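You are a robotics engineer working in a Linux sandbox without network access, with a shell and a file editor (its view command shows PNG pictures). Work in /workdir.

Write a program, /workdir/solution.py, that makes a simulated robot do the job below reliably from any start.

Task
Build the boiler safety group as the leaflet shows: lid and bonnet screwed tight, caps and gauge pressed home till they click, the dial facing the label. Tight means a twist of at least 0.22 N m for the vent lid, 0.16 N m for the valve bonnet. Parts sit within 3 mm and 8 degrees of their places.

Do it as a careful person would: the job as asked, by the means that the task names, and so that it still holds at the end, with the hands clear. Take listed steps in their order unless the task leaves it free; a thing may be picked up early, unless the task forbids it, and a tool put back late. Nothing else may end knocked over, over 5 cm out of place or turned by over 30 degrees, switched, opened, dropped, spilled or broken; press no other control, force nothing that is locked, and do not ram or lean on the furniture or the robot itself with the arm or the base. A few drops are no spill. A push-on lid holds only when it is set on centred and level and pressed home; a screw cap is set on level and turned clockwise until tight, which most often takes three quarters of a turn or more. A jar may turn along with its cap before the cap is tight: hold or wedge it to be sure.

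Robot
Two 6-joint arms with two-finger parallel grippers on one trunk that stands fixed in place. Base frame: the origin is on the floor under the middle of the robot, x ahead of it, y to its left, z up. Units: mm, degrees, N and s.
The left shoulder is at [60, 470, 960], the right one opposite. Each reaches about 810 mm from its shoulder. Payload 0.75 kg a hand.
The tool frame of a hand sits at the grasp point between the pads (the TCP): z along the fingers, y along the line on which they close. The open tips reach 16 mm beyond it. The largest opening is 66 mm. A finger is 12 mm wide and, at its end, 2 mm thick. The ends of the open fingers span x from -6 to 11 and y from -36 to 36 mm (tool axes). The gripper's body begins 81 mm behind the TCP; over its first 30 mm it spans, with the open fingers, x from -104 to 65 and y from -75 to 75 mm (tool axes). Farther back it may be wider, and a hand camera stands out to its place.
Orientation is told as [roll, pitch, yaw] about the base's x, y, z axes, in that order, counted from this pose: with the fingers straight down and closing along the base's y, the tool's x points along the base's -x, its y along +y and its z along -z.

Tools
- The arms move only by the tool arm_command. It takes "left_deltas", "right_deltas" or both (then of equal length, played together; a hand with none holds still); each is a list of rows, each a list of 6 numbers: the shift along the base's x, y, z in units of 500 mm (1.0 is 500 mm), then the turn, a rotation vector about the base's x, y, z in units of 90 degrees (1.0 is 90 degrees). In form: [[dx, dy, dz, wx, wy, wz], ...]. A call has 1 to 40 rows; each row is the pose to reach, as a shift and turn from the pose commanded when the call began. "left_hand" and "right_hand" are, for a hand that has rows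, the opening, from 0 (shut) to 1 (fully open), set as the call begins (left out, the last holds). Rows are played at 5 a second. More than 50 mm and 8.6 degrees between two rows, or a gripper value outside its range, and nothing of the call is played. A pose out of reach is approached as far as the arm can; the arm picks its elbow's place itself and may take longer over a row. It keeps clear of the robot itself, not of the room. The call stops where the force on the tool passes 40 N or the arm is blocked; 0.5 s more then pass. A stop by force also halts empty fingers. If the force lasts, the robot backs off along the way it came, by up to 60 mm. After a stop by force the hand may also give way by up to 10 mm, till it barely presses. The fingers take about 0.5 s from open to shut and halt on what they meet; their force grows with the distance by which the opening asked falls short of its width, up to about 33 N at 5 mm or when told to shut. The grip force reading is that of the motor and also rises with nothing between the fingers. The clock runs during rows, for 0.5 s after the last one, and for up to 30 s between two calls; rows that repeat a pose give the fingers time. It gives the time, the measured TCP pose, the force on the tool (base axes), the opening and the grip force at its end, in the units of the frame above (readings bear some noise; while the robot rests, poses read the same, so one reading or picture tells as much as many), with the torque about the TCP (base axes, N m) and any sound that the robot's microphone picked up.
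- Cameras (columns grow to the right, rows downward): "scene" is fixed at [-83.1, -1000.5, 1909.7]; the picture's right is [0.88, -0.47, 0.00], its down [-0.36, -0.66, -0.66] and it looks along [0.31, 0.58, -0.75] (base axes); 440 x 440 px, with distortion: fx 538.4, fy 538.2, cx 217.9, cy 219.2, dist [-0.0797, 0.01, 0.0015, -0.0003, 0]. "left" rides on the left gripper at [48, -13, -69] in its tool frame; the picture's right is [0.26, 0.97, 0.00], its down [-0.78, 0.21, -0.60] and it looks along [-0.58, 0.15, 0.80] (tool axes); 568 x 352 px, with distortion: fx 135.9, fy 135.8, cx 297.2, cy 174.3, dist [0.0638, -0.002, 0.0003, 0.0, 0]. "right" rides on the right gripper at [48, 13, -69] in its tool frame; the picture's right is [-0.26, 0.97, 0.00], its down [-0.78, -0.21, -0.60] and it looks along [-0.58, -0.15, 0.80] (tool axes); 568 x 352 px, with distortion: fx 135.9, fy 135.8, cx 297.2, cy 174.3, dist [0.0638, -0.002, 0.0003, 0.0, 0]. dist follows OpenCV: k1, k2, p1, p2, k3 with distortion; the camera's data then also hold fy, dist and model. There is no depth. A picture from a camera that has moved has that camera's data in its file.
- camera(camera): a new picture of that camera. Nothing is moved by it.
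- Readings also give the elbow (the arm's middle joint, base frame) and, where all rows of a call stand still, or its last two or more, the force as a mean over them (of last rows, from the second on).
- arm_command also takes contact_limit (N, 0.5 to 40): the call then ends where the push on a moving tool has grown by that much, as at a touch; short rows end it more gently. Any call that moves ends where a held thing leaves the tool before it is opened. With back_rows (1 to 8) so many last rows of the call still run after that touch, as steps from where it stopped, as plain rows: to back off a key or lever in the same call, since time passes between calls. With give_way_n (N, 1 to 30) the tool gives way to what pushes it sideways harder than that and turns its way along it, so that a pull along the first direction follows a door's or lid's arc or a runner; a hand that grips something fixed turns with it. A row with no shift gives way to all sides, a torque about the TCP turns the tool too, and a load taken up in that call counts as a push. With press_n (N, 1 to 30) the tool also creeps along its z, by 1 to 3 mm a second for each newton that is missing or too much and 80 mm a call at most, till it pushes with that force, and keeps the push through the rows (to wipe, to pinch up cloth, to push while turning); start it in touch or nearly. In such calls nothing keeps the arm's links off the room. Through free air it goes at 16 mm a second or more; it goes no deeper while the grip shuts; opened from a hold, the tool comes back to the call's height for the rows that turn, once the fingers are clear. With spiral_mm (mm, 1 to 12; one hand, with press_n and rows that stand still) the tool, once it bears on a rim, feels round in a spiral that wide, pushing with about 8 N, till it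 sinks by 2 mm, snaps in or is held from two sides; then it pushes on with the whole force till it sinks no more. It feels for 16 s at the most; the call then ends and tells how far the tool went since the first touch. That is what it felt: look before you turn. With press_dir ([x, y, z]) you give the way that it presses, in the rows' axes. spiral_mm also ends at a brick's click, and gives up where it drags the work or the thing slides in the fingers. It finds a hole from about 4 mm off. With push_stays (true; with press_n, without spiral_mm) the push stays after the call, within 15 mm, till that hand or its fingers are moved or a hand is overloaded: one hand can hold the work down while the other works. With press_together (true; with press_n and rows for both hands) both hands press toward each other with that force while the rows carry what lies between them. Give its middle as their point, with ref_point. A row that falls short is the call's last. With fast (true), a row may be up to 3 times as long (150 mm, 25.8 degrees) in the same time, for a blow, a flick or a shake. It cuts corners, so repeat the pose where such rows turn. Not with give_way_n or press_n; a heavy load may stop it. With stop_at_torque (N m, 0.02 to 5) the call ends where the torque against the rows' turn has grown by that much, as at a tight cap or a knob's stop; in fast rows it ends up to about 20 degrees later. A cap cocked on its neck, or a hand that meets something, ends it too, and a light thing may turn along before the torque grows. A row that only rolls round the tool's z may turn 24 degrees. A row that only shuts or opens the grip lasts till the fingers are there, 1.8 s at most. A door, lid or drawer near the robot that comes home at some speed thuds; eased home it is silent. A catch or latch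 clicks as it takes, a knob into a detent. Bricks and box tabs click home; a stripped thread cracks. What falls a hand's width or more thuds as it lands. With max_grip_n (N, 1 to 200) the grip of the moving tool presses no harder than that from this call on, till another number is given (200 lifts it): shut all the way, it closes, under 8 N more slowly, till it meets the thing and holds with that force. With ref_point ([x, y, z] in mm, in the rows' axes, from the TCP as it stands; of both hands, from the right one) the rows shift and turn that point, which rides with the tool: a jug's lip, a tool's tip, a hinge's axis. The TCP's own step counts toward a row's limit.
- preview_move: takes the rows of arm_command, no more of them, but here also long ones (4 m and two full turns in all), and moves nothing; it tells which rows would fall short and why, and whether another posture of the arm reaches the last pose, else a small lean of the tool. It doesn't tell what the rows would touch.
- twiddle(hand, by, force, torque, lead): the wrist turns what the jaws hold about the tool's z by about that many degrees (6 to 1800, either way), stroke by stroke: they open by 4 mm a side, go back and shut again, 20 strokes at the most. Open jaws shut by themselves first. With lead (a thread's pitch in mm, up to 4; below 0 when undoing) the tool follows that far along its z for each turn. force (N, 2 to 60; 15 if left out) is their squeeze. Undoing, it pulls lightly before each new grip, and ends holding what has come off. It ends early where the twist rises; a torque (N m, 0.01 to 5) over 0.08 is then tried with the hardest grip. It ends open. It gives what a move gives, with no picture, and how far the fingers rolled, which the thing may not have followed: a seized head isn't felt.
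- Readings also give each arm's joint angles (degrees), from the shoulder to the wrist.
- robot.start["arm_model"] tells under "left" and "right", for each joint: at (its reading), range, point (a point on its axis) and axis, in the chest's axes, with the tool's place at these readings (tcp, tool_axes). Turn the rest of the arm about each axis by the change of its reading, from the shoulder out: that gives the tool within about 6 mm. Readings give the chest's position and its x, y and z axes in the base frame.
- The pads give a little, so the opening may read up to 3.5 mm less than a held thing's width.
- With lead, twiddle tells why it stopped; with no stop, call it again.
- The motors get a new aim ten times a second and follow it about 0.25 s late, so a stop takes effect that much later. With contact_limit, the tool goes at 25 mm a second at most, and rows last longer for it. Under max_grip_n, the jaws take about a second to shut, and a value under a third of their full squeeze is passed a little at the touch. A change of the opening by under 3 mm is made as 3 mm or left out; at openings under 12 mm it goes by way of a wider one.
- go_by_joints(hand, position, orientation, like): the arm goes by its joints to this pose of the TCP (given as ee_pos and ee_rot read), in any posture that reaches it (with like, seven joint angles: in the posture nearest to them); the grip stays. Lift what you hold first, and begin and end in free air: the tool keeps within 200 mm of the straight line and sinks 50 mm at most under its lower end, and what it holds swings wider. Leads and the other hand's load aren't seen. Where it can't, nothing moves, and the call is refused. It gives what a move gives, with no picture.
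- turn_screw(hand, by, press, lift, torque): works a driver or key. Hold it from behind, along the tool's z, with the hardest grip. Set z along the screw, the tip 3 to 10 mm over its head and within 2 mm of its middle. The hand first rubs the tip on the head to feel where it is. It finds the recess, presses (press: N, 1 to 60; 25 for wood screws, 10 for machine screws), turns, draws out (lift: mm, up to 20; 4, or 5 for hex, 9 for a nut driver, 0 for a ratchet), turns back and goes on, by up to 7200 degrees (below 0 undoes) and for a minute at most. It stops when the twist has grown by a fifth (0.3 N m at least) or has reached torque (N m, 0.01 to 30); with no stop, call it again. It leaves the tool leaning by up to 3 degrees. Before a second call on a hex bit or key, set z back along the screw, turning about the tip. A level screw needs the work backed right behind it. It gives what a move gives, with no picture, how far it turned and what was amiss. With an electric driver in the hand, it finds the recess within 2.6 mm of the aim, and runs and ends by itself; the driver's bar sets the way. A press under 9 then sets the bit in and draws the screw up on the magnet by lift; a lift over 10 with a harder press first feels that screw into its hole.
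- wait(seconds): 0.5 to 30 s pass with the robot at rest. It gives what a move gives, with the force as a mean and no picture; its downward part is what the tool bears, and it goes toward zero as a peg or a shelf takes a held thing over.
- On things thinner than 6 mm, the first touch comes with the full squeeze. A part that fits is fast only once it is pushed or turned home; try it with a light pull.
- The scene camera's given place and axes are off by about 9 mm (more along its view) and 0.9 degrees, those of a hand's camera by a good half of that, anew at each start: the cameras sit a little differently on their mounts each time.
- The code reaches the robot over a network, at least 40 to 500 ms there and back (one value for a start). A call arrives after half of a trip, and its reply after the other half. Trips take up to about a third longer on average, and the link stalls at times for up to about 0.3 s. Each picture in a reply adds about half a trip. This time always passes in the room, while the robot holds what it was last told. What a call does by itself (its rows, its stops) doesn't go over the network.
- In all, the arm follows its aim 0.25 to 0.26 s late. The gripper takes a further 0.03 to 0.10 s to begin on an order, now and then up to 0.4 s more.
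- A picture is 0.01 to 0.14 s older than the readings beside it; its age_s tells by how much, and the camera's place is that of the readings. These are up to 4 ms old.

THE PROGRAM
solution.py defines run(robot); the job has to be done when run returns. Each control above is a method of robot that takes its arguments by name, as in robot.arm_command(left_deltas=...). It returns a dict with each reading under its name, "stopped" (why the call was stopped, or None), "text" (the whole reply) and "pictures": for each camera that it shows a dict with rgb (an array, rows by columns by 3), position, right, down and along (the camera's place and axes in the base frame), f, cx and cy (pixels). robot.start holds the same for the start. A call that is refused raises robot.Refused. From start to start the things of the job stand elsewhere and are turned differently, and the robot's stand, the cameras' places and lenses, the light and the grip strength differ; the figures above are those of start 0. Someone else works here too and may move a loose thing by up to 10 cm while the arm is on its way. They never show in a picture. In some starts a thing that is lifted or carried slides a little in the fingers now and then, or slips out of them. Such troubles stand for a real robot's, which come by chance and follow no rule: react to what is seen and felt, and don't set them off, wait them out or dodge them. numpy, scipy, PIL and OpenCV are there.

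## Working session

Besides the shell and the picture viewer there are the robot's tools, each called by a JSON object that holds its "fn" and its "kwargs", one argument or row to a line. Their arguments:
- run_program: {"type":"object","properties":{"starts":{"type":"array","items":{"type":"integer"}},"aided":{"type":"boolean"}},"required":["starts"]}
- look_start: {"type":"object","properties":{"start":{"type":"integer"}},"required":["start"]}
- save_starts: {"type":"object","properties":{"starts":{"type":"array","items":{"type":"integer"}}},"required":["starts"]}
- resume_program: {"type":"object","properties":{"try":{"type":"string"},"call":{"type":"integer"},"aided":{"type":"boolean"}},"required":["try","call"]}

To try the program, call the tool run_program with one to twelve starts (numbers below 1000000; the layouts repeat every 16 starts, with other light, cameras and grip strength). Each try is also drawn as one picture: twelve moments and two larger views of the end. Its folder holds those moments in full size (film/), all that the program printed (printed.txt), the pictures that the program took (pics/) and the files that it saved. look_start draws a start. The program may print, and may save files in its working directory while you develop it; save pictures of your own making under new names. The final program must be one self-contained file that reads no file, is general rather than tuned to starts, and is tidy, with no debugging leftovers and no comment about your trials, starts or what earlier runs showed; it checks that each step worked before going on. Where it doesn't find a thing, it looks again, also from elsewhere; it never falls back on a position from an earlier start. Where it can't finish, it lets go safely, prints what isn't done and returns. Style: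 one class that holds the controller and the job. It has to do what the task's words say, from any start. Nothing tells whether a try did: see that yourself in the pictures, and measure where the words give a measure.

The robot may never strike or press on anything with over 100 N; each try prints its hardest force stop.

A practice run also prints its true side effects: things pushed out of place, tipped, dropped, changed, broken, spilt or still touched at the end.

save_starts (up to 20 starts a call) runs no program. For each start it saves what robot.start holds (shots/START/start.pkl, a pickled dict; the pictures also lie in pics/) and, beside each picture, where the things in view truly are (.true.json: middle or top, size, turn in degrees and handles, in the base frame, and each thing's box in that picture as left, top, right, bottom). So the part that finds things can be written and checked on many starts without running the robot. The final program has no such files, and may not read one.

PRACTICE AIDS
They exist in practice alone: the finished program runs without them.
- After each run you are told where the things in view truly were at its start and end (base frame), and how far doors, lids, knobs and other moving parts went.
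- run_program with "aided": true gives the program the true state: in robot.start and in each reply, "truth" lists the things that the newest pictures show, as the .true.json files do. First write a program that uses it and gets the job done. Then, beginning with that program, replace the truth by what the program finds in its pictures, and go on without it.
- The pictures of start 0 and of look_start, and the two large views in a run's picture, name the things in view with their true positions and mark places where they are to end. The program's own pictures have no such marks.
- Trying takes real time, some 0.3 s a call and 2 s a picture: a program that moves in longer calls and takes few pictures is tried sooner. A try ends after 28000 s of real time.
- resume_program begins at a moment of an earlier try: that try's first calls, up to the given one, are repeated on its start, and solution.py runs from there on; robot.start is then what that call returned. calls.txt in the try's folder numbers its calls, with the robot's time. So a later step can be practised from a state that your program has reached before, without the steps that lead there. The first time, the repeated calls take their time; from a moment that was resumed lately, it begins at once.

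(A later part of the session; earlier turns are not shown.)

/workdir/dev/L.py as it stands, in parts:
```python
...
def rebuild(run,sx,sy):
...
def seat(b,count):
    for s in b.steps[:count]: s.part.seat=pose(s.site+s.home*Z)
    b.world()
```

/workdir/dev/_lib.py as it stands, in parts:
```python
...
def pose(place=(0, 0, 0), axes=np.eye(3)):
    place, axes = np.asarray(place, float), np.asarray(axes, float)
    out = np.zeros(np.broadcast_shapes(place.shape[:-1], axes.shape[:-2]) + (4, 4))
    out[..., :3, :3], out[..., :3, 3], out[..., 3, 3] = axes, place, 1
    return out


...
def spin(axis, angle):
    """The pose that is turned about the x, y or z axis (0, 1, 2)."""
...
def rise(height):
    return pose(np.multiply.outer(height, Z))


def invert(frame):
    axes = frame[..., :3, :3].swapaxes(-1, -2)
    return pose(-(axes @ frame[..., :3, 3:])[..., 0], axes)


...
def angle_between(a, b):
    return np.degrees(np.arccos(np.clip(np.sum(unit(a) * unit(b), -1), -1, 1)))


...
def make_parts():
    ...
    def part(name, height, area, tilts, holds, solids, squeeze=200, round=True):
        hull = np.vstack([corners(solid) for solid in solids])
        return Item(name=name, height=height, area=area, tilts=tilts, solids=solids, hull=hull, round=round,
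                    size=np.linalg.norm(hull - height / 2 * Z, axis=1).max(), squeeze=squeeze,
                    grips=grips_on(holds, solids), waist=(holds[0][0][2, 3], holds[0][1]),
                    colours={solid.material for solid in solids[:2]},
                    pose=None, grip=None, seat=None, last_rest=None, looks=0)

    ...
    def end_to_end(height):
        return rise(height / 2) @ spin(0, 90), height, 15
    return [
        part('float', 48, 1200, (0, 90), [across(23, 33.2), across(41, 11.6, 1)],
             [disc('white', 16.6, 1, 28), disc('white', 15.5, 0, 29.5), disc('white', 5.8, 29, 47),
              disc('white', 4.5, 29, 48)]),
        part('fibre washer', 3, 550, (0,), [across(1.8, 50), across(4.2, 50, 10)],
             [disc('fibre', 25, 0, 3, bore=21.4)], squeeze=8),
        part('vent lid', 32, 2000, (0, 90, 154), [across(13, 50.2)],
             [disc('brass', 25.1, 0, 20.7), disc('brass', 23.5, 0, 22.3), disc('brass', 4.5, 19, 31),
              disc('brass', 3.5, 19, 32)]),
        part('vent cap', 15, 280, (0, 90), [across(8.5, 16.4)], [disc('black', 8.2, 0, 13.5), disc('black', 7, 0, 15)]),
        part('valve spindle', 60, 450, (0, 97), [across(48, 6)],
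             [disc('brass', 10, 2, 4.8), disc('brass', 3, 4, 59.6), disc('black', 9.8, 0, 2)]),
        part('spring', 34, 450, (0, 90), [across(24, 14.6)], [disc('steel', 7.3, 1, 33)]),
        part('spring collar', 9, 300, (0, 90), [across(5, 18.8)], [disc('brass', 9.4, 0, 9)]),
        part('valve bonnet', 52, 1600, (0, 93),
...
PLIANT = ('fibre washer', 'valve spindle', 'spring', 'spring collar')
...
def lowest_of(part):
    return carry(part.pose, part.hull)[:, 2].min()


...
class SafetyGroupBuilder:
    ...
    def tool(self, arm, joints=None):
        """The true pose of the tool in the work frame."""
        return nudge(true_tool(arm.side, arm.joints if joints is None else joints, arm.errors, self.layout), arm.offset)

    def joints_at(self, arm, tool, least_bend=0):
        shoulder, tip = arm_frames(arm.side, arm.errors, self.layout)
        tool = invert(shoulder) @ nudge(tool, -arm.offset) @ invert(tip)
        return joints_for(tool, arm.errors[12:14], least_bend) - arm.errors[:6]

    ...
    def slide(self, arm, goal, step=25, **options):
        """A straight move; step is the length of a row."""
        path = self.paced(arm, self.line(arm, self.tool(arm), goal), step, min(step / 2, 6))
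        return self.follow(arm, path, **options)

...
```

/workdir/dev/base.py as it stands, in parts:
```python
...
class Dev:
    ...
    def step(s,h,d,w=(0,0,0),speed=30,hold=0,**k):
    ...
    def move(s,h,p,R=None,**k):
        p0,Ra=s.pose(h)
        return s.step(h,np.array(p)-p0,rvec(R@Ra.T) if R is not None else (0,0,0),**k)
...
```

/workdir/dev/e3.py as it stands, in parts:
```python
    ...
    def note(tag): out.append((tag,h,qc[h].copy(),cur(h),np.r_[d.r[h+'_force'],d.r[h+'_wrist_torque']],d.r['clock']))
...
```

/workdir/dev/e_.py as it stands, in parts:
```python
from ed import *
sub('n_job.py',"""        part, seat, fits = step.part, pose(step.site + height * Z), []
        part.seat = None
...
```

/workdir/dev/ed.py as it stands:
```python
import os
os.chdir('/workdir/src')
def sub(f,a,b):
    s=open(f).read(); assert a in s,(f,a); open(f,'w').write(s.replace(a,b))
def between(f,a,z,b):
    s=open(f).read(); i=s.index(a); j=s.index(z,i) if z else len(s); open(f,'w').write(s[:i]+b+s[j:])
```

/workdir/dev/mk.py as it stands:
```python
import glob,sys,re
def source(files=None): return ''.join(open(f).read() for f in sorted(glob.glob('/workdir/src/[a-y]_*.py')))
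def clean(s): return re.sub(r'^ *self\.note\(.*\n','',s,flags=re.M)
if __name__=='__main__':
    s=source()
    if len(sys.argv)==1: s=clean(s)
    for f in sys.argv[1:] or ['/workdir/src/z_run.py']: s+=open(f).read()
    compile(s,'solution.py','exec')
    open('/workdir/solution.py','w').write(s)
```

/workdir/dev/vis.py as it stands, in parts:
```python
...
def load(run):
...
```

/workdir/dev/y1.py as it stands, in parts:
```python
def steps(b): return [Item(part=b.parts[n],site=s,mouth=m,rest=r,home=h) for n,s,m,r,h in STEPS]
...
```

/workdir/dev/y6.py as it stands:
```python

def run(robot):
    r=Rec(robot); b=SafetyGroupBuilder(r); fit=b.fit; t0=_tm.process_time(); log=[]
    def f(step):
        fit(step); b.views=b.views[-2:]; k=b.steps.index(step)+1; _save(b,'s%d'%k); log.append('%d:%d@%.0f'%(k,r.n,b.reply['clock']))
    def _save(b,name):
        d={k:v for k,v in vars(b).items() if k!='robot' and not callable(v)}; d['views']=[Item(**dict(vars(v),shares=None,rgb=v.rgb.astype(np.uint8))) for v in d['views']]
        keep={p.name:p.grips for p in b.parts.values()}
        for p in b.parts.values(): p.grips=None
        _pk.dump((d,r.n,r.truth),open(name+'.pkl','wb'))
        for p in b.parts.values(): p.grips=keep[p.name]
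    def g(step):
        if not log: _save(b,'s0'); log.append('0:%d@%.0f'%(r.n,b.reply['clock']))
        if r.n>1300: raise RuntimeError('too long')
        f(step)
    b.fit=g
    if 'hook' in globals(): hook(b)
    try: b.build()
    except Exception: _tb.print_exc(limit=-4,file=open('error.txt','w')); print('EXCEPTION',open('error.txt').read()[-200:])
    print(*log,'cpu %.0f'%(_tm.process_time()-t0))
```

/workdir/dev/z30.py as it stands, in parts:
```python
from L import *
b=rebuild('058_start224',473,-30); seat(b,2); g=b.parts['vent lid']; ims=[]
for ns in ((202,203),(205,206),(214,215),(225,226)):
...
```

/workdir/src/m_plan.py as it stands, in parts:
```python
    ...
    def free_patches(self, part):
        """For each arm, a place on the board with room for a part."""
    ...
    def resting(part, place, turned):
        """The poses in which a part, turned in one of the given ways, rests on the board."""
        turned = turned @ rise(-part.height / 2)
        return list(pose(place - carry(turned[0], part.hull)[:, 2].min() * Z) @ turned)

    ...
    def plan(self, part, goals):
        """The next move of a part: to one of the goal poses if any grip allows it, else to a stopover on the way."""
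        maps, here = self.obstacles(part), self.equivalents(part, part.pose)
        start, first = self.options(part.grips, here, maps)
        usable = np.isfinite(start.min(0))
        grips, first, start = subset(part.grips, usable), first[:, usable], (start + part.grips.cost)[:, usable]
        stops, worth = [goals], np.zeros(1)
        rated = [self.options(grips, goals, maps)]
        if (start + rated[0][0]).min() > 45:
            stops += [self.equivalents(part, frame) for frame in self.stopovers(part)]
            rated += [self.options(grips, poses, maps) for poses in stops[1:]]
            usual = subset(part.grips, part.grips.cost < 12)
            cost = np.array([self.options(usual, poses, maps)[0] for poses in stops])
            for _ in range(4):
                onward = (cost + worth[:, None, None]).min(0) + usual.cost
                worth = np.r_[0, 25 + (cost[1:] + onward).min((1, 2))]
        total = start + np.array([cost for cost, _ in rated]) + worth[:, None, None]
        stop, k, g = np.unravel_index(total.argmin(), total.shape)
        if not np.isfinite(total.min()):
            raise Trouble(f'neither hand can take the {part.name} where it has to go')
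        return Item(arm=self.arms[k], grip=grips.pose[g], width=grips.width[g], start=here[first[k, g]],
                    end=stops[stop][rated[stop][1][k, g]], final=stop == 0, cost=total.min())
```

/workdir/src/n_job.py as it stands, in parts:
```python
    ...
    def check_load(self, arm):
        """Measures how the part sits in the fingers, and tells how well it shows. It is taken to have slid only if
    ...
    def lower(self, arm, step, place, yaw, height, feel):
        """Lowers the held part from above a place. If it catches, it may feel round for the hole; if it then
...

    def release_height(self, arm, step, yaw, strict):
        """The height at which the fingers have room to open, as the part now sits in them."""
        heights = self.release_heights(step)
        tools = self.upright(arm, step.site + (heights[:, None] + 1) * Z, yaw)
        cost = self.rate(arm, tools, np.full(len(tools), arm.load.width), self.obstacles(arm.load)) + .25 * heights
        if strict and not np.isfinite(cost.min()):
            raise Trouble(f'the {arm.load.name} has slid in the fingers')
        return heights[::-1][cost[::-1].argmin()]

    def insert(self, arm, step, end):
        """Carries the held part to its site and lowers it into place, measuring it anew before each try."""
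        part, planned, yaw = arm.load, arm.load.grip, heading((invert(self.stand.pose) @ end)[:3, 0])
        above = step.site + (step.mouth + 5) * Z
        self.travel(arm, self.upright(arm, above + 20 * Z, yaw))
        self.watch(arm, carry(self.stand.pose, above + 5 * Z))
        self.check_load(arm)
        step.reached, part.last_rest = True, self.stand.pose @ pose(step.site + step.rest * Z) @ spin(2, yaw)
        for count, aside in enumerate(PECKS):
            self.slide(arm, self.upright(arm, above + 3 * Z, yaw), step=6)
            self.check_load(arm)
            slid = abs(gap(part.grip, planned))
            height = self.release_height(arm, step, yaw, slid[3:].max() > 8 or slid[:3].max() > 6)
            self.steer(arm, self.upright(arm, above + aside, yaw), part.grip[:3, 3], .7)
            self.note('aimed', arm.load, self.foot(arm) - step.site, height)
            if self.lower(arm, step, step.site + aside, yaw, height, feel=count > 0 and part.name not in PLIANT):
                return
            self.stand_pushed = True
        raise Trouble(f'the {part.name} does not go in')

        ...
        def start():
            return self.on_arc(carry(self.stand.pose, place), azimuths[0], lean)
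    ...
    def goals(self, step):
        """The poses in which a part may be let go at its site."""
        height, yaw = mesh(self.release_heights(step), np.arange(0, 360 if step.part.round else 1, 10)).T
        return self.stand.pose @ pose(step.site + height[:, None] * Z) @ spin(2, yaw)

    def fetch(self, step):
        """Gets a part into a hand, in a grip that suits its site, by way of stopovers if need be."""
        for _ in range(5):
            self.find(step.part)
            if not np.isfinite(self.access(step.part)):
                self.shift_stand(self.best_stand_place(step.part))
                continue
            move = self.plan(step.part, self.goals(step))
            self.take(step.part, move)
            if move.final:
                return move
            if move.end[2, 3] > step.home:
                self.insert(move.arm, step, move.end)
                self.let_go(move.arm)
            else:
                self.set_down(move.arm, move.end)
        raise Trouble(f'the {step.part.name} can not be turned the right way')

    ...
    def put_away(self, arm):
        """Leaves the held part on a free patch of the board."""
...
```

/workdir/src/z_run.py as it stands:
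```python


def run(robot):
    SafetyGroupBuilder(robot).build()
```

```bash
cd /workdir/dev; cat > e1.py <<'E'
from ed import *
sub('n_job.py','''    def release_height(self, arm, step, yaw, strict):''','''    def is_cocked(self, arm, step):
        """Whether a screw cap that seems to be down has only tipped over the rim. It is then lifted off again."""
        self.stand_pushed = True
        self.check_load(arm)
        foot, tilt = self.foot(arm) - step.site, angle_between(arm.load.pose[:3, 2], Z)
        self.note('cocked?', arm.load, foot, tilt)
        if np.hypot(*foot[:2]) < 4 and tilt < 8:
            return False
        self.slide(arm, rise(step.mouth + 12 - foot[2]) @ self.tool(arm), step=6)
        return True

    def release_height(self, arm, step, yaw, strict):''')
sub('n_job.py','''            if self.lower(arm, step, step.site + aside, yaw, height, feel=count > 0 and part.name not in PLIANT):
                return
''','''            is_down = self.lower(arm, step, step.site + aside, yaw, height, feel=count > 0 and part.name not in PLIANT)
            if is_down and not (step.twist and self.is_cocked(arm, step)):
                return
''')
sub('n_job.py','''            if move.end[2, 3] > step.home:
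''','''            if move.end is None:
                self.put_away(move.arm)
            elif move.end[2, 3] > step.home:
''')
between('m_plan.py','''        stop, k, g = np.unravel_index(total.argmin()''',None,'''        stranded = not np.isfinite(total.min())
        stop, k, g = np.unravel_index((start[None] if stranded else total).argmin(), total.shape)
        return Item(arm=self.arms[k], grip=grips.pose[g], width=grips.width[g], start=here[first[k, g]], cost=total.min(),
                    end=None if stranded else stops[stop][rated[stop][1][k, g]], final=stop == 0 and not stranded)
''')
sub('m_plan.py','''        """The next move of a part: to one of the goal poses if any grip allows it, else to a stopover on the way."""''','''        """The next move of a part: to one of the goal poses if any grip allows it, else to a stopover on the way.
        If there is no such way, the move has no end: the part is just to be taken from where it is."""''')
E
python e1.py; cat > z31.py <<'E'
from L import *
b=rebuild('058_start224',473,-30); seat(b,2); g=b.parts['vent lid']; g.pose=pickle.load(open('lid.pkl','rb')); st=b.steps[2]
t=time.time(); m=b.plan(g,b.goals(st)); print(m.end,m.final,m.cost,m.arm.side,time.time()-t, (m.start@invert(m.grip))[:3])
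g.grip=m.grip; g.width=m.width; arm=m.arm; arm.load=g; arm.joints=b.joints_at(arm,rise(30)@m.start@invert(m.grip))
out=[]
b.set_down=lambda a,f: out.append(f)
b.put_away(arm); f=out[0]; print('put',f[:3,3],angle_between(f[:3,2],Z)); arm.load=None; g.grip=None; g.pose=f
print('lowest',lowest_of(g))
for k in range(4):
    t=time.time(); m=b.plan(g,b.goals(st)); print(m.final,m.cost,m.arm.side,None if m.end is None else (m.end[:3,3],angle_between(m.end[:3,2],Z)),time.time()-t)
    if m.final or m.end is None: break
    g.pose=m.end
for place in b.free_patches(g):
  for yaw in range(0,360,45):
    g.pose=b.resting(g,place,(spin(2,yaw)@spin(1,154))[None])[0]; m=b.plan(g,b.goals(st)); print(place,yaw,m.final,'%.0f'%m.cost,m.arm.side,None if m.end is None else (m.end[:3,3],angle_between(m.end[:3,2],Z)))
E
time python z31.py
```

```text
None False inf right 2.8476734161376953 [[-0.82 -0.48  0.31 75.97]
 [-0.38  0.87  0.33  3.47]
 [-0.42  0.15 -0.89 31.24]]
put [ -54.28 -274.27   30.29] 153.45131463340815
lowest 0.0
False 42.62807510032175 right (array([ -42.  , -293.86,   25.1 ]), np.float64(90.0)) 4.180718183517456
True 12.204381799737833 right (array([ 0., 75., 95.]), np.float64(0.0)) 0.30208587646484375
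[-40. 200.   0.] 0 False 43 left (array([-53.86, 192.  ,  25.1 ]), np.float64(90.0))
[-40. 200.   0.] 45 False 43 left (array([-53.86, 192.  ,  25.1 ]), np.float64(90.0))
[-40. 200.   0.] 90 False 44 left (array([-53.86, 192.  ,  25.1 ]), np.float64(90.0))
[-40. 200.   0.] 135 False 47 left (array([-56. , 200. ,  25.1]), np.float64(90.0))
[-40. 200.   0.] 180 False 43 left (array([-53.86, 192.  ,  25.1 ]), np.float64(90.0))
[-40. 200.   0.] 225 False 43 left (array([-53.86, 192.  ,  25.1 ]), np.float64(90.0))
[-40. 200.   0.] 270 False 45 left (array([-53.86, 192.  ,  25.1 ]), np.float64(90.0))
[-40. 200.   0.] 315 False 45 left (array([-53.86, 192.  ,  25.1 ]), np.float64(90.0))
[ -50. -280.    0.] 0 False 43 right (array([ -42.  , -293.86,   25.1 ]), np.float64(90.0))
[ -50. -280.    0.] 45 False 43 right (array([ -42.  , -293.86,   25.1 ]), np.float64(90.0))
[ -50. -280.    0.] 90 False 43 right (array([ -42.  , -293.86,   25.1 ]), np.float64(90.0))
[ -50. -280.    0.] 135 False 43 right (array([ -42.  , -293.86,   25.1 ]), np.float64(90.0))
[ -50. -280.    0.] 180 False 46 right (array([ -42.  , -293.86,   25.1 ]), np.float64(90.0))
[ -50. -280.    0.] 225 False 46 right (array([ -42.  , -293.86,   25.1 ]), np.float64(90.0))
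[ -50. -280.    0.] 270 False 43 right (array([ -42.  , -293.86,   25.1 ]), np.float64(90.0))
[ -50. -280.    0.] 315 False 43 right (array([ -42.  , -293.86,   25.1 ]), np.float64(90.0))
real	1m14.030s
user	1m16.868s
sys	0m2.778s
```

```bash
cd /workdir/dev; python mk.py; awk 'length>120{print FILENAME": "FNR}' /workdir/solution.py; python mk.py rec.py dbg.py y6.py
```

```text
/workdir/solution.py: 1496
```

```bash
cd /workdir/dev; cat > e1.py <<'E'
from ed import *
between('m_plan.py','''        return Item(arm=self.arms[k], grip=grips.pose[g]''',None,'''        end = None if stranded else stops[stop][rated[stop][1][k, g]]
        return Item(arm=self.arms[k], grip=grips.pose[g], width=grips.width[g], start=here[first[k, g]], end=end,
                    final=stop == 0 and not stranded, cost=total.min())
''')
E
python e1.py; python mk.py; awk 'length>120{print FILENAME": "FNR}' /workdir/solution.py; python mk.py rec.py dbg.py y6.py
```

```text
(no output)
```

{"fn": "run_program", "kwargs": {
  "starts": [224,191],
  "aided": true
}}

```text
start 224: the program ran to its end; ended at 1319 s after 654 calls; force stops 0; side effects: none; picture: runs/059_start224/film.png
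truly, at the start (base frame, mm): float middle [370.0, 66.0, 756.0], turned -63.0 degrees; fibre washer middle [433.0, 260.0, 741.0], turned -90.0 degrees; valve spindle middle [487.0, -189.0, 762.0], turned 68.0 degrees; spring middle [509.0, -363.0, 749.0], turned -57.0 degrees; spring collar middle [449.0, -236.0, 736.0], turned -134.0 degrees; vent lid middle [577.0, 312.0, 748.0], turned -179.0 degrees; vent cap middle [489.0, 331.0, 739.0], turned 165.0 degrees; valve bonnet middle [621.0, -197.0, 750.0], turned 157.0 degrees; valve cap middle [361.0, -185.0, 741.0], turned -112.0 degrees; pressure gauge middle [638.0, -95.0, 744.0], turned 93.0 degrees; safety group stand middle [473.0, -30.0, 782.0], turned -90.0 degrees; safety group kit board middle [503.0, -30.0, 735.0], turned -90.0 degrees
truly, at the end (base frame, mm): fibre washer middle [473.0, 46.0, 821.0], turned 34.0 degrees; vent lid middle [473.0, 46.0, 839.0], turned 79.0 degrees; vent cap middle [473.0, 46.0, 853.0], turned -84.0 degrees; valve bonnet middle [474.0, -104.0, 836.0], turned -126.0 degrees; valve cap middle [474.0, -104.0, 862.0], turned 37.0 degrees; pressure gauge middle [474.0, -29.0, 828.0], turned -94.0 degrees; blue thermometer middle [598.0, 474.0, 743.0], turned -90.0 degrees; red thermometer middle [598.0, 546.0, 743.0], turned -90.0 degrees; air vent middle [660.0, 474.0, 762.0], turned -90.0 degrees; square parts block middle [629.0, 510.0, 733.0], turned -90.0 degrees; blue valve cap middle [583.0, 615.0, 735.0], turned -90.0 degrees; air vent middle [660.0, 546.0, 762.0], turned -90.0 degrees; blue valve cap middle [583.0, 680.0, 735.0], turned -90.0 degrees
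The safety group is built.
0:40@67 1:81@169 2:116@234 3:228@501 4:260@557 5:306@626 6:339@686 7:378@747 8:509@1014 9:555@1106 10:648@1306 cpu 200

start 191: the program ran to its end; ended at 1439 s after 662 calls; force stops 0; side effects: none; picture: runs/059_start191/film.png
truly, at the start (base frame, mm): float middle [416.0, 173.0, 756.0], turned 89.0 degrees; fibre washer middle [483.0, 260.0, 741.0], turned -90.0 degrees; valve spindle middle [346.0, -97.0, 722.0], turned -37.0 degrees; spring middle [569.0, -381.0, 749.0], turned -31.0 degrees; spring collar middle [522.0, -208.0, 736.0], turned -59.0 degrees; vent lid middle [653.0, 231.0, 748.0], turned -147.0 degrees; vent cap middle [535.0, 245.0, 739.0], turned 140.0 degrees; valve bonnet middle [654.0, -190.0, 750.0], turned 152.0 degrees; valve cap middle [531.0, -279.0, 741.0], turned -14.0 degrees; pressure gauge middle [669.0, 132.0, 744.0], turned -28.0 degrees; safety group stand middle [523.0, -30.0, 782.0], turned -90.0 degrees; blue valve cap middle [633.0, 680.0, 735.0], turned -90.0 degrees; safety group kit board middle [553.0, -30.0, 735.0], turned -90.0 degrees; blue valve cap middle [698.0, 680.0, 735.0], turned -90.0 degrees; red thermometer middle [648.0, 546.0, 743.0], turned -90.0 degrees; air vent middle [710.0, 546.0, 762.0], turned -90.0 degrees
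truly, at the end (base frame, mm): fibre washer middle [524.0, 44.0, 821.0], turned 35.0 degrees; vent lid middle [524.0, 45.0, 839.0], turned -148.0 degrees; vent cap middle [524.0, 45.0, 853.0], turned 66.0 degrees; valve bonnet middle [524.0, -105.0, 836.0], turned 118.0 degrees; valve cap middle [524.0, -105.0, 862.0], turned -126.0 degrees; pressure gauge middle [524.0, -30.0, 828.0], turned -89.0 degrees; blue thermometer middle [648.0, 474.0, 743.0], turned -90.0 degrees; red thermometer middle [648.0, 546.0, 743.0], turned -90.0 degrees
Trouble: the fibre washer does not sit right.
Trouble: the fingers missed the valve spindle.
The safety group is built.
0:40@76 1:77@180 2:146@313 3:242@555 4:283@626 5:353@773 6:389@838 7:421@894 8:522@1146 9:557@1211 10:656@1424 cpu 191
```

```bash
cd /workdir/runs; for d in 059_start224 059_start191; do echo == $d; grep -E "(aimed|lower|spiral|cocked\?) (lid|bonnet)" $d/notes.txt | cut -c1-170; done; grep -E "washer" 059_start191/notes.txt | cut -c1-210
```

```text
== 059_start224
141 280 aimed lid [0.1 0.4 105.0] 95  |T [0.0 74.0 121.0] err [0.2 1.8 -0.0] foot 104.0 tilt 1/0
142 282 lower lid 93.5 [2.5 -2.2 99.7] [1.0 -0.0 7.0]  |T [2.0 71.0 115.0] err [0.4 2.3 0.5] foot 97.0 tilt 5/1
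149 289 aimed lid [-0.7 0.1 108.2] 95  |T [1.0 73.0 124.0] err [-0.9 2.3 -0.5] foot 104.0 tilt 6/4
150 291 lower lid 93.5 [3.7 -2.9 101.2] [5.0 -5.0 1.0]  |T [4.0 71.0 117.0] err [-0.1 1.8 0.1] foot 100.0 tilt 2/1
151 309 spiral lid [3.1 -3.0 96.9] [-6.0 5.0 4.0]  |T [3.0 71.0 114.0] err [0.2 1.9 -1.5] foot 93.0 tilt 9/2
153 309 cocked? lid [1.7 -1.8 99.1] 9.906  |T [3.0 71.0 114.0] err [0.2 1.9 -1.0] foot 93.0 tilt 9/10
161 319 aimed lid [-0.2 -0.3 105.0] 95  |T [0.0 74.0 121.0] err [0.4 2.3 -0.1] foot 105.0 tilt 1/1
162 321 lower lid 93.5 [0.5 -0.1 98.9] [-1.0 1.0 4.0]  |T [1.0 74.0 116.0] err [-0.0 2.5 -1.2] foot 99.0 tilt 1/0
163 333 spiral lid [0.0 0.5 94.8] [2.0 -2.0 -4.0]  |T [0.0 75.0 111.0] err [0.3 2.4 -0.6] foot 95.0 tilt 0/2 stopped in row 3 (left hand): it sank and bears again, or is 
165 333 cocked? lid [0.0 0.4 95.9] 0.478  |T [0.0 75.0 111.0] err [0.7 1.9 0.8] foot 95.0 tilt 0/0 stopped in row 3 (left hand): it sank and bears again, or is held from 
404 796 aimed bonnet [0.1 -0.3 131.1] 83  |T [-1.0 -73.0 156.0] err [0.9 0.4 1.0] foot 130.0 tilt 2/0
405 798 lower bonnet 119 [-0.8 -0.5 118.5] [1.0 -1.0 2.0]  |T [-1.0 -73.0 144.0] err [-0.0 0.1 0.5] foot 117.0 tilt 1/0
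406 800 lower bonnet 109.5 [0.4 -0.3 109.7] [-0.0 -1.0 1.0]  |T [0.0 -73.0 135.0] err [0.2 0.3 0.7] foot 108.0 tilt 1/0
407 801 lower bonnet 100 [1.5 -0.2 99.4] [-1.0 -1.0 1.0]  |T [0.0 -72.0 125.0] err [1.2 -0.6 0.4] foot 98.0 tilt 2/0
408 803 lower bonnet 90.5 [0.8 -0.6 88.5] [1.0 -0.0 2.0]  |T [0.0 -73.0 114.0] err [0.6 0.1 0.5] foot 87.0 tilt 2/0
409 805 lower bonnet 81 [1.3 -1.7 83.5] [-1.0 -3.0 6.0]  |T [0.0 -74.0 109.0] err [1.1 -0.1 0.4] foot 83.0 tilt 0/0
411 805 cocked? bonnet [-0.0 -0.1 83.1] 1.204  |T [0.0 -74.0 109.0] err [0.0 -0.9 -0.1] foot 83.0 tilt 0/1
== 059_start191
170 359 aimed lid [0.2 0.5 105.6] 95  |T [1.0 75.0 121.0] err [-0.9 0.2 0.5] foot 105.0 tilt 0/0
171 361 lower lid 93.5 [-0.2 0.5 96.0] [-4.0 5.0 7.0]  |T [0.0 75.0 111.0] err [-0.3 0.2 0.9] foot 95.0 tilt 0/0
172 363 lower lid 93 [-0.3 0.5 96.0] [-10.0 9.0 5.0]  |T [0.0 75.0 111.0] err [-0.3 0.2 0.9] foot 95.0 tilt 0/0
174 363 cocked? lid [-0.2 0.3 96.3] 0.5625  |T [0.0 75.0 111.0] err [-0.2 0.2 1.2] foot 95.0 tilt 0/1
448 947 aimed bonnet [0.5 -1.1 130.9] 83  |T [1.0 -75.0 156.0] err [-0.0 -1.4 0.8] foot 129.0 tilt 1/0
449 949 lower bonnet 119 [1.0 1.6 120.3] [0.0 1.0 2.0]  |T [1.0 -73.0 145.0] err [0.3 -0.8 1.2] foot 118.0 tilt 1/1
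450 951 lower bonnet 109.5 [-0.1 -0.0 110.3] [0.0 -1.0 1.0]  |T [0.0 -74.0 135.0] err [0.3 -1.4 1.2] foot 109.0 tilt 1/0
451 953 lower bonnet 100 [-0.2 -0.3 100.1] [-3.0 -5.0 2.0]  |T [0.0 -75.0 125.0] err [0.2 -0.6 1.1] foot 98.0 tilt 1/0
452 955 lower bonnet 90.5 [0.4 0.4 90.2] [-2.0 -2.0 2.0]  |T [1.0 -74.0 115.0] err [-0.2 -0.9 1.2] foot 89.0 tilt 1/0
453 957 lower bonnet 81 [1.4 0.1 89.9] [-6.0 -5.0 10.0]  |T [1.0 -74.0 115.0] err [0.7 -1.1 0.8] foot 89.0 tilt 1/1
460 966 aimed bonnet [-0.3 0.6 131.7] 83  |T [1.0 -74.0 156.0] err [-0.8 -0.5 1.5] foot 130.0 tilt 2/1
461 968 lower bonnet 119 [1.3 -1.2 116.2] [0.0 -0.0 1.0]  |T [1.0 -75.0 141.0] err [0.7 -1.1 1.1] foot 115.0 tilt 1/0
462 970 lower bonnet 109.5 [0.4 -2.7 107.0] [-1.0 -2.0 1.0]  |T [0.0 -76.0 132.0] err [0.8 -1.6 0.9] foot 106.0 tilt 1/0
463 972 lower bonnet 100 [-0.3 -1.7 95.9] [-3.0 -5.0 2.0]  |T [0.0 -76.0 121.0] err [0.1 -0.6 0.9] foot 95.0 tilt 1/0
464 974 lower bonnet 90.5 [-0.4 -0.9 87.6] [-2.0 -3.0 1.0]  |T [0.0 -75.0 113.0] err [-0.0 -0.9 0.6] foot 86.0 tilt 1/0
465 976 lower bonnet 81 [-0.0 -1.2 83.6] [-7.0 -6.0 8.0]  |T [0.0 -75.0 109.0] err [0.3 -1.1 0.5] foot 83.0 tilt 0/1
467 976 cocked? bonnet [-0.4 -0.6 83.4] 0.7487  |T [0.0 -75.0 109.0] err [0.0 -0.3 0.3] foot 83.0 tilt 0/1
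82 192 find washer (0.75 0.75 0.73)  |T [-40.0 290.0 9.0] err [0.2 0.4 0.3] foot 8.0 tilt 0/1
84 200 take washer left w 50 cost 13 lean 25 True score 0.76 [-0.8 -0.2 0.1]  |T [-40.0 290.0 9.0] err [-0.6 0.3 0.3] foot 8.0 tilt 0/0
89 210 shut washer [1.3 -0.1 1.1] [0.2 0.2 -2.0] 48.3  |T [-39.0 289.0 10.0] err [-1.6 1.3 -0.7] foot 8.0 tilt 1/0
94 220 load washer ([1.9 -0.2 -0.5 -1.0] 0.87 184) ([1.9 -0.2 -0.6 -1.0] 0.87 184)  |T [-2.0 73.0 129.0] err [0.1 -0.0 0.1] foot 126.0 tilt 1/1
97 223 load washer ([-0.0 -0.0 -0.2 0.2] 0.84 178) ([-0.0 -0.0 -0.2 0.2] 0.84 178)  |T [1.0 76.0 110.0] err [-0.4 0.4 0.2] foot 108.0 tilt 0/0
101 229 aimed washer [-0.0 0.7 107.4] 92  |T [0.0 75.0 109.0] err [0.1 0.8 -0.1] foot 107.0 tilt 0/0
102 237 wiggled washer [1.3 -1.0 -6.0] [2.0 -2.0 0.0]  |T [1.0 73.0 97.0] err [0.4 1.1 -1.0] foot 85.0 tilt 19/0
103 238 lower washer 93.5 [1.6 -1.1 94.7] [4.0 -4.0 1.0]  |T [1.0 73.0 97.0] err [0.7 1.1 -0.8] foot 85.0 tilt 19/0
104 240 lower washer 92 [1.4 -1.3 94.6] [3.0 -2.0 1.0]  |T [2.0 73.0 97.0] err [-0.4 0.8 -0.9] foot 84.0 tilt 19/0
108 243 seat washer (95.1 0.62 186) (95 0.64 200) (95.1 0.66 193) (95.2 0.61 203) [0.8 -0.5 7.1 11.6 12.6 -0.0]  |T [1.0 74.0 97.0] err [0.3 0.3 -0.5] foot 85.0 tilt 18/17
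108 243 TROUBLE  the fibre washer does not sit right 
116 258 seat washer (89 0.14 159) (96.9 0.19 187) (98 0.42 199) (98.2 0.41 203) [1.1 -1.0 10.0 7.6 7.0 0.0]  |T [1.0 74.0 97.0] err [0.2 -0.6 2.5] foot 85.0 tilt 18/10
120 267 find washer (0.49)  |T [1.0 74.0 97.0] err [0.0 -0.2 -1.2] foot 85.0 tilt 18/18
122 271 take washer left w 50 cost 19 lean 22 True score 0.60 [0.1 -0.2 -0.1]  |T [1.0 74.0 97.0] err [0.1 -0.4 -1.3] foot 85.0 tilt 18/18
127 281 shut washer [-0.2 -0.3 -1.4] [0.1 -0.3 -1.8] 48  |T [0.0 74.0 97.0] err [1.1 -0.4 -1.3] foot 85.0 tilt 17/18
132 289 load washer ([1.0 0.1 -1.4 -0.9] 0.78 148) ([1.0 0.0 -1.6 -0.8] 0.78 148)  |T [-3.0 71.0 128.0] err [-0.2 -0.7 0.7] foot 126.0 tilt 2/2
135 293 load washer ([0.0 -0.1 -0.3 -0.0] 0.75 151) ([0.0 -0.1 -0.3 -0.0] 0.75 151)  |T [1.0 77.0 110.0] err [-0.7 -0.3 0.3] foot 108.0 tilt 0/0
139 299 aimed washer [-0.7 -0.1 104.0] 92  |T [-1.0 75.0 106.0] err [0.2 -0.4 -0.5] foot 104.0 tilt 0/0
140 306 wiggled washer [0.2 0.1 -7.0] [5.0 -6.0 -2.0]  |T [1.0 75.0 95.0] err [-1.0 -0.2 -0.0] foot 94.0 tilt 0/0
141 308 lower washer 93.5 [0.1 0.7 93.4] [-2.0 2.0 1.0]  |T [0.0 76.0 95.0] err [-0.0 -0.6 -0.1] foot 93.0 tilt 0/0
142 309 lower washer 92 [-0.2 -0.4 92.8] [-2.0 2.0 2.0]  |T [0.0 74.0 94.0] err [-0.3 0.3 0.3] foot 93.0 tilt 0/0
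146 313 seat washer (88.2 0.73 154) (88.3 0.76 154) (88.4 0.69 155) (93.8 0.09 202) [-0.4 -0.8 0.3 -0.4 -0.1 0.0]  |T [0.0 74.0 89.0] err [-0.5 -0.1 0.8] foot 88.0 tilt 0/0
```

```bash
cd /workdir/dev; python mk.py; cd ..; awk 'length>120{print FILENAME": "FNR}' solution.py; grep -c -E "note\(|truth|open\(|pickle" solution.py; wc -l solution.py; python -m pyflakes solution.py 2>&1 | head; sed -n 1,40p solution.py; grep -n -E "^\s*#" solution.py | grep -v -e '-----' ; tail -5 solution.py; cp solution.py solution_060.py
```

```text
0
1916 solution.py
python3.13: No module named pyflakes
"""Builds the boiler safety group with two arms and their hand cameras.

Units are mm, degrees and N. Poses are 4 x 4 matrices. The work frame has its origin on the kit board under the
middle of the stand, x away from the label, y toward the vent and z up.
"""
from types import SimpleNamespace as Item

import cv2
import numpy as np
from scipy.optimize import linear_sum_assignment
from scipy.spatial.distance import cdist
from scipy.spatial.transform import Rotation

X, Y, Z = np.eye(3)


# ---------------------------------------------------------------------------------------------------- poses

def unit(v):
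    return v / np.maximum(np.linalg.norm(v, axis=-1, keepdims=True), 1e-12)


def pose(place=(0, 0, 0), axes=np.eye(3)):
    place, axes = np.asarray(place, float), np.asarray(axes, float)
    out = np.zeros(np.broadcast_shapes(place.shape[:-1], axes.shape[:-2]) + (4, 4))
    out[..., :3, :3], out[..., :3, 3], out[..., 3, 3] = axes, place, 1
    return out


def turn(vector):
    """Rotation matrices of rotation vectors."""
    vector = np.array(vector, float)
    return Rotation.from_rotvec(vector.reshape(-1, 3), degrees=True).as_matrix().reshape(vector.shape + (3,))


def spin(axis, angle):
    """The pose that is turned about the x, y or z axis (0, 1, 2)."""
    angle = np.radians(angle)
    i, j = (axis + 1) % 3, (axis + 2) % 3
    out = pose(np.zeros(np.shape(angle) + (3,)))
161:# An arm's errors: joint zeros (6), shoulder place and turn (6), link lengths (2), tool place and turn (6).
193:# Log colour of each material against the board's, and its spread.
238:# A finger in the tool frame, y counted from its pad: sections of z, x from, x to, y from, y to.
525:# Places on the pads (in the tool frame) that may meet a part, and how much each is disliked.
602:# The leaflet's order: each part's site, and the height of its foot at the mouth, when set on and when home.
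616:# Parts that would cock in the fingers if they were rubbed over a rim, and where a part is aimed on each try.
625:# What the hands keep clear of: the things beside the board and, in the base frame, the robot's own platform.
        print('Not fitted: ' + ', '.join(left) + '.' if left else 'The safety group is built.')


def run(robot):
    SafetyGroupBuilder(robot).build()
```

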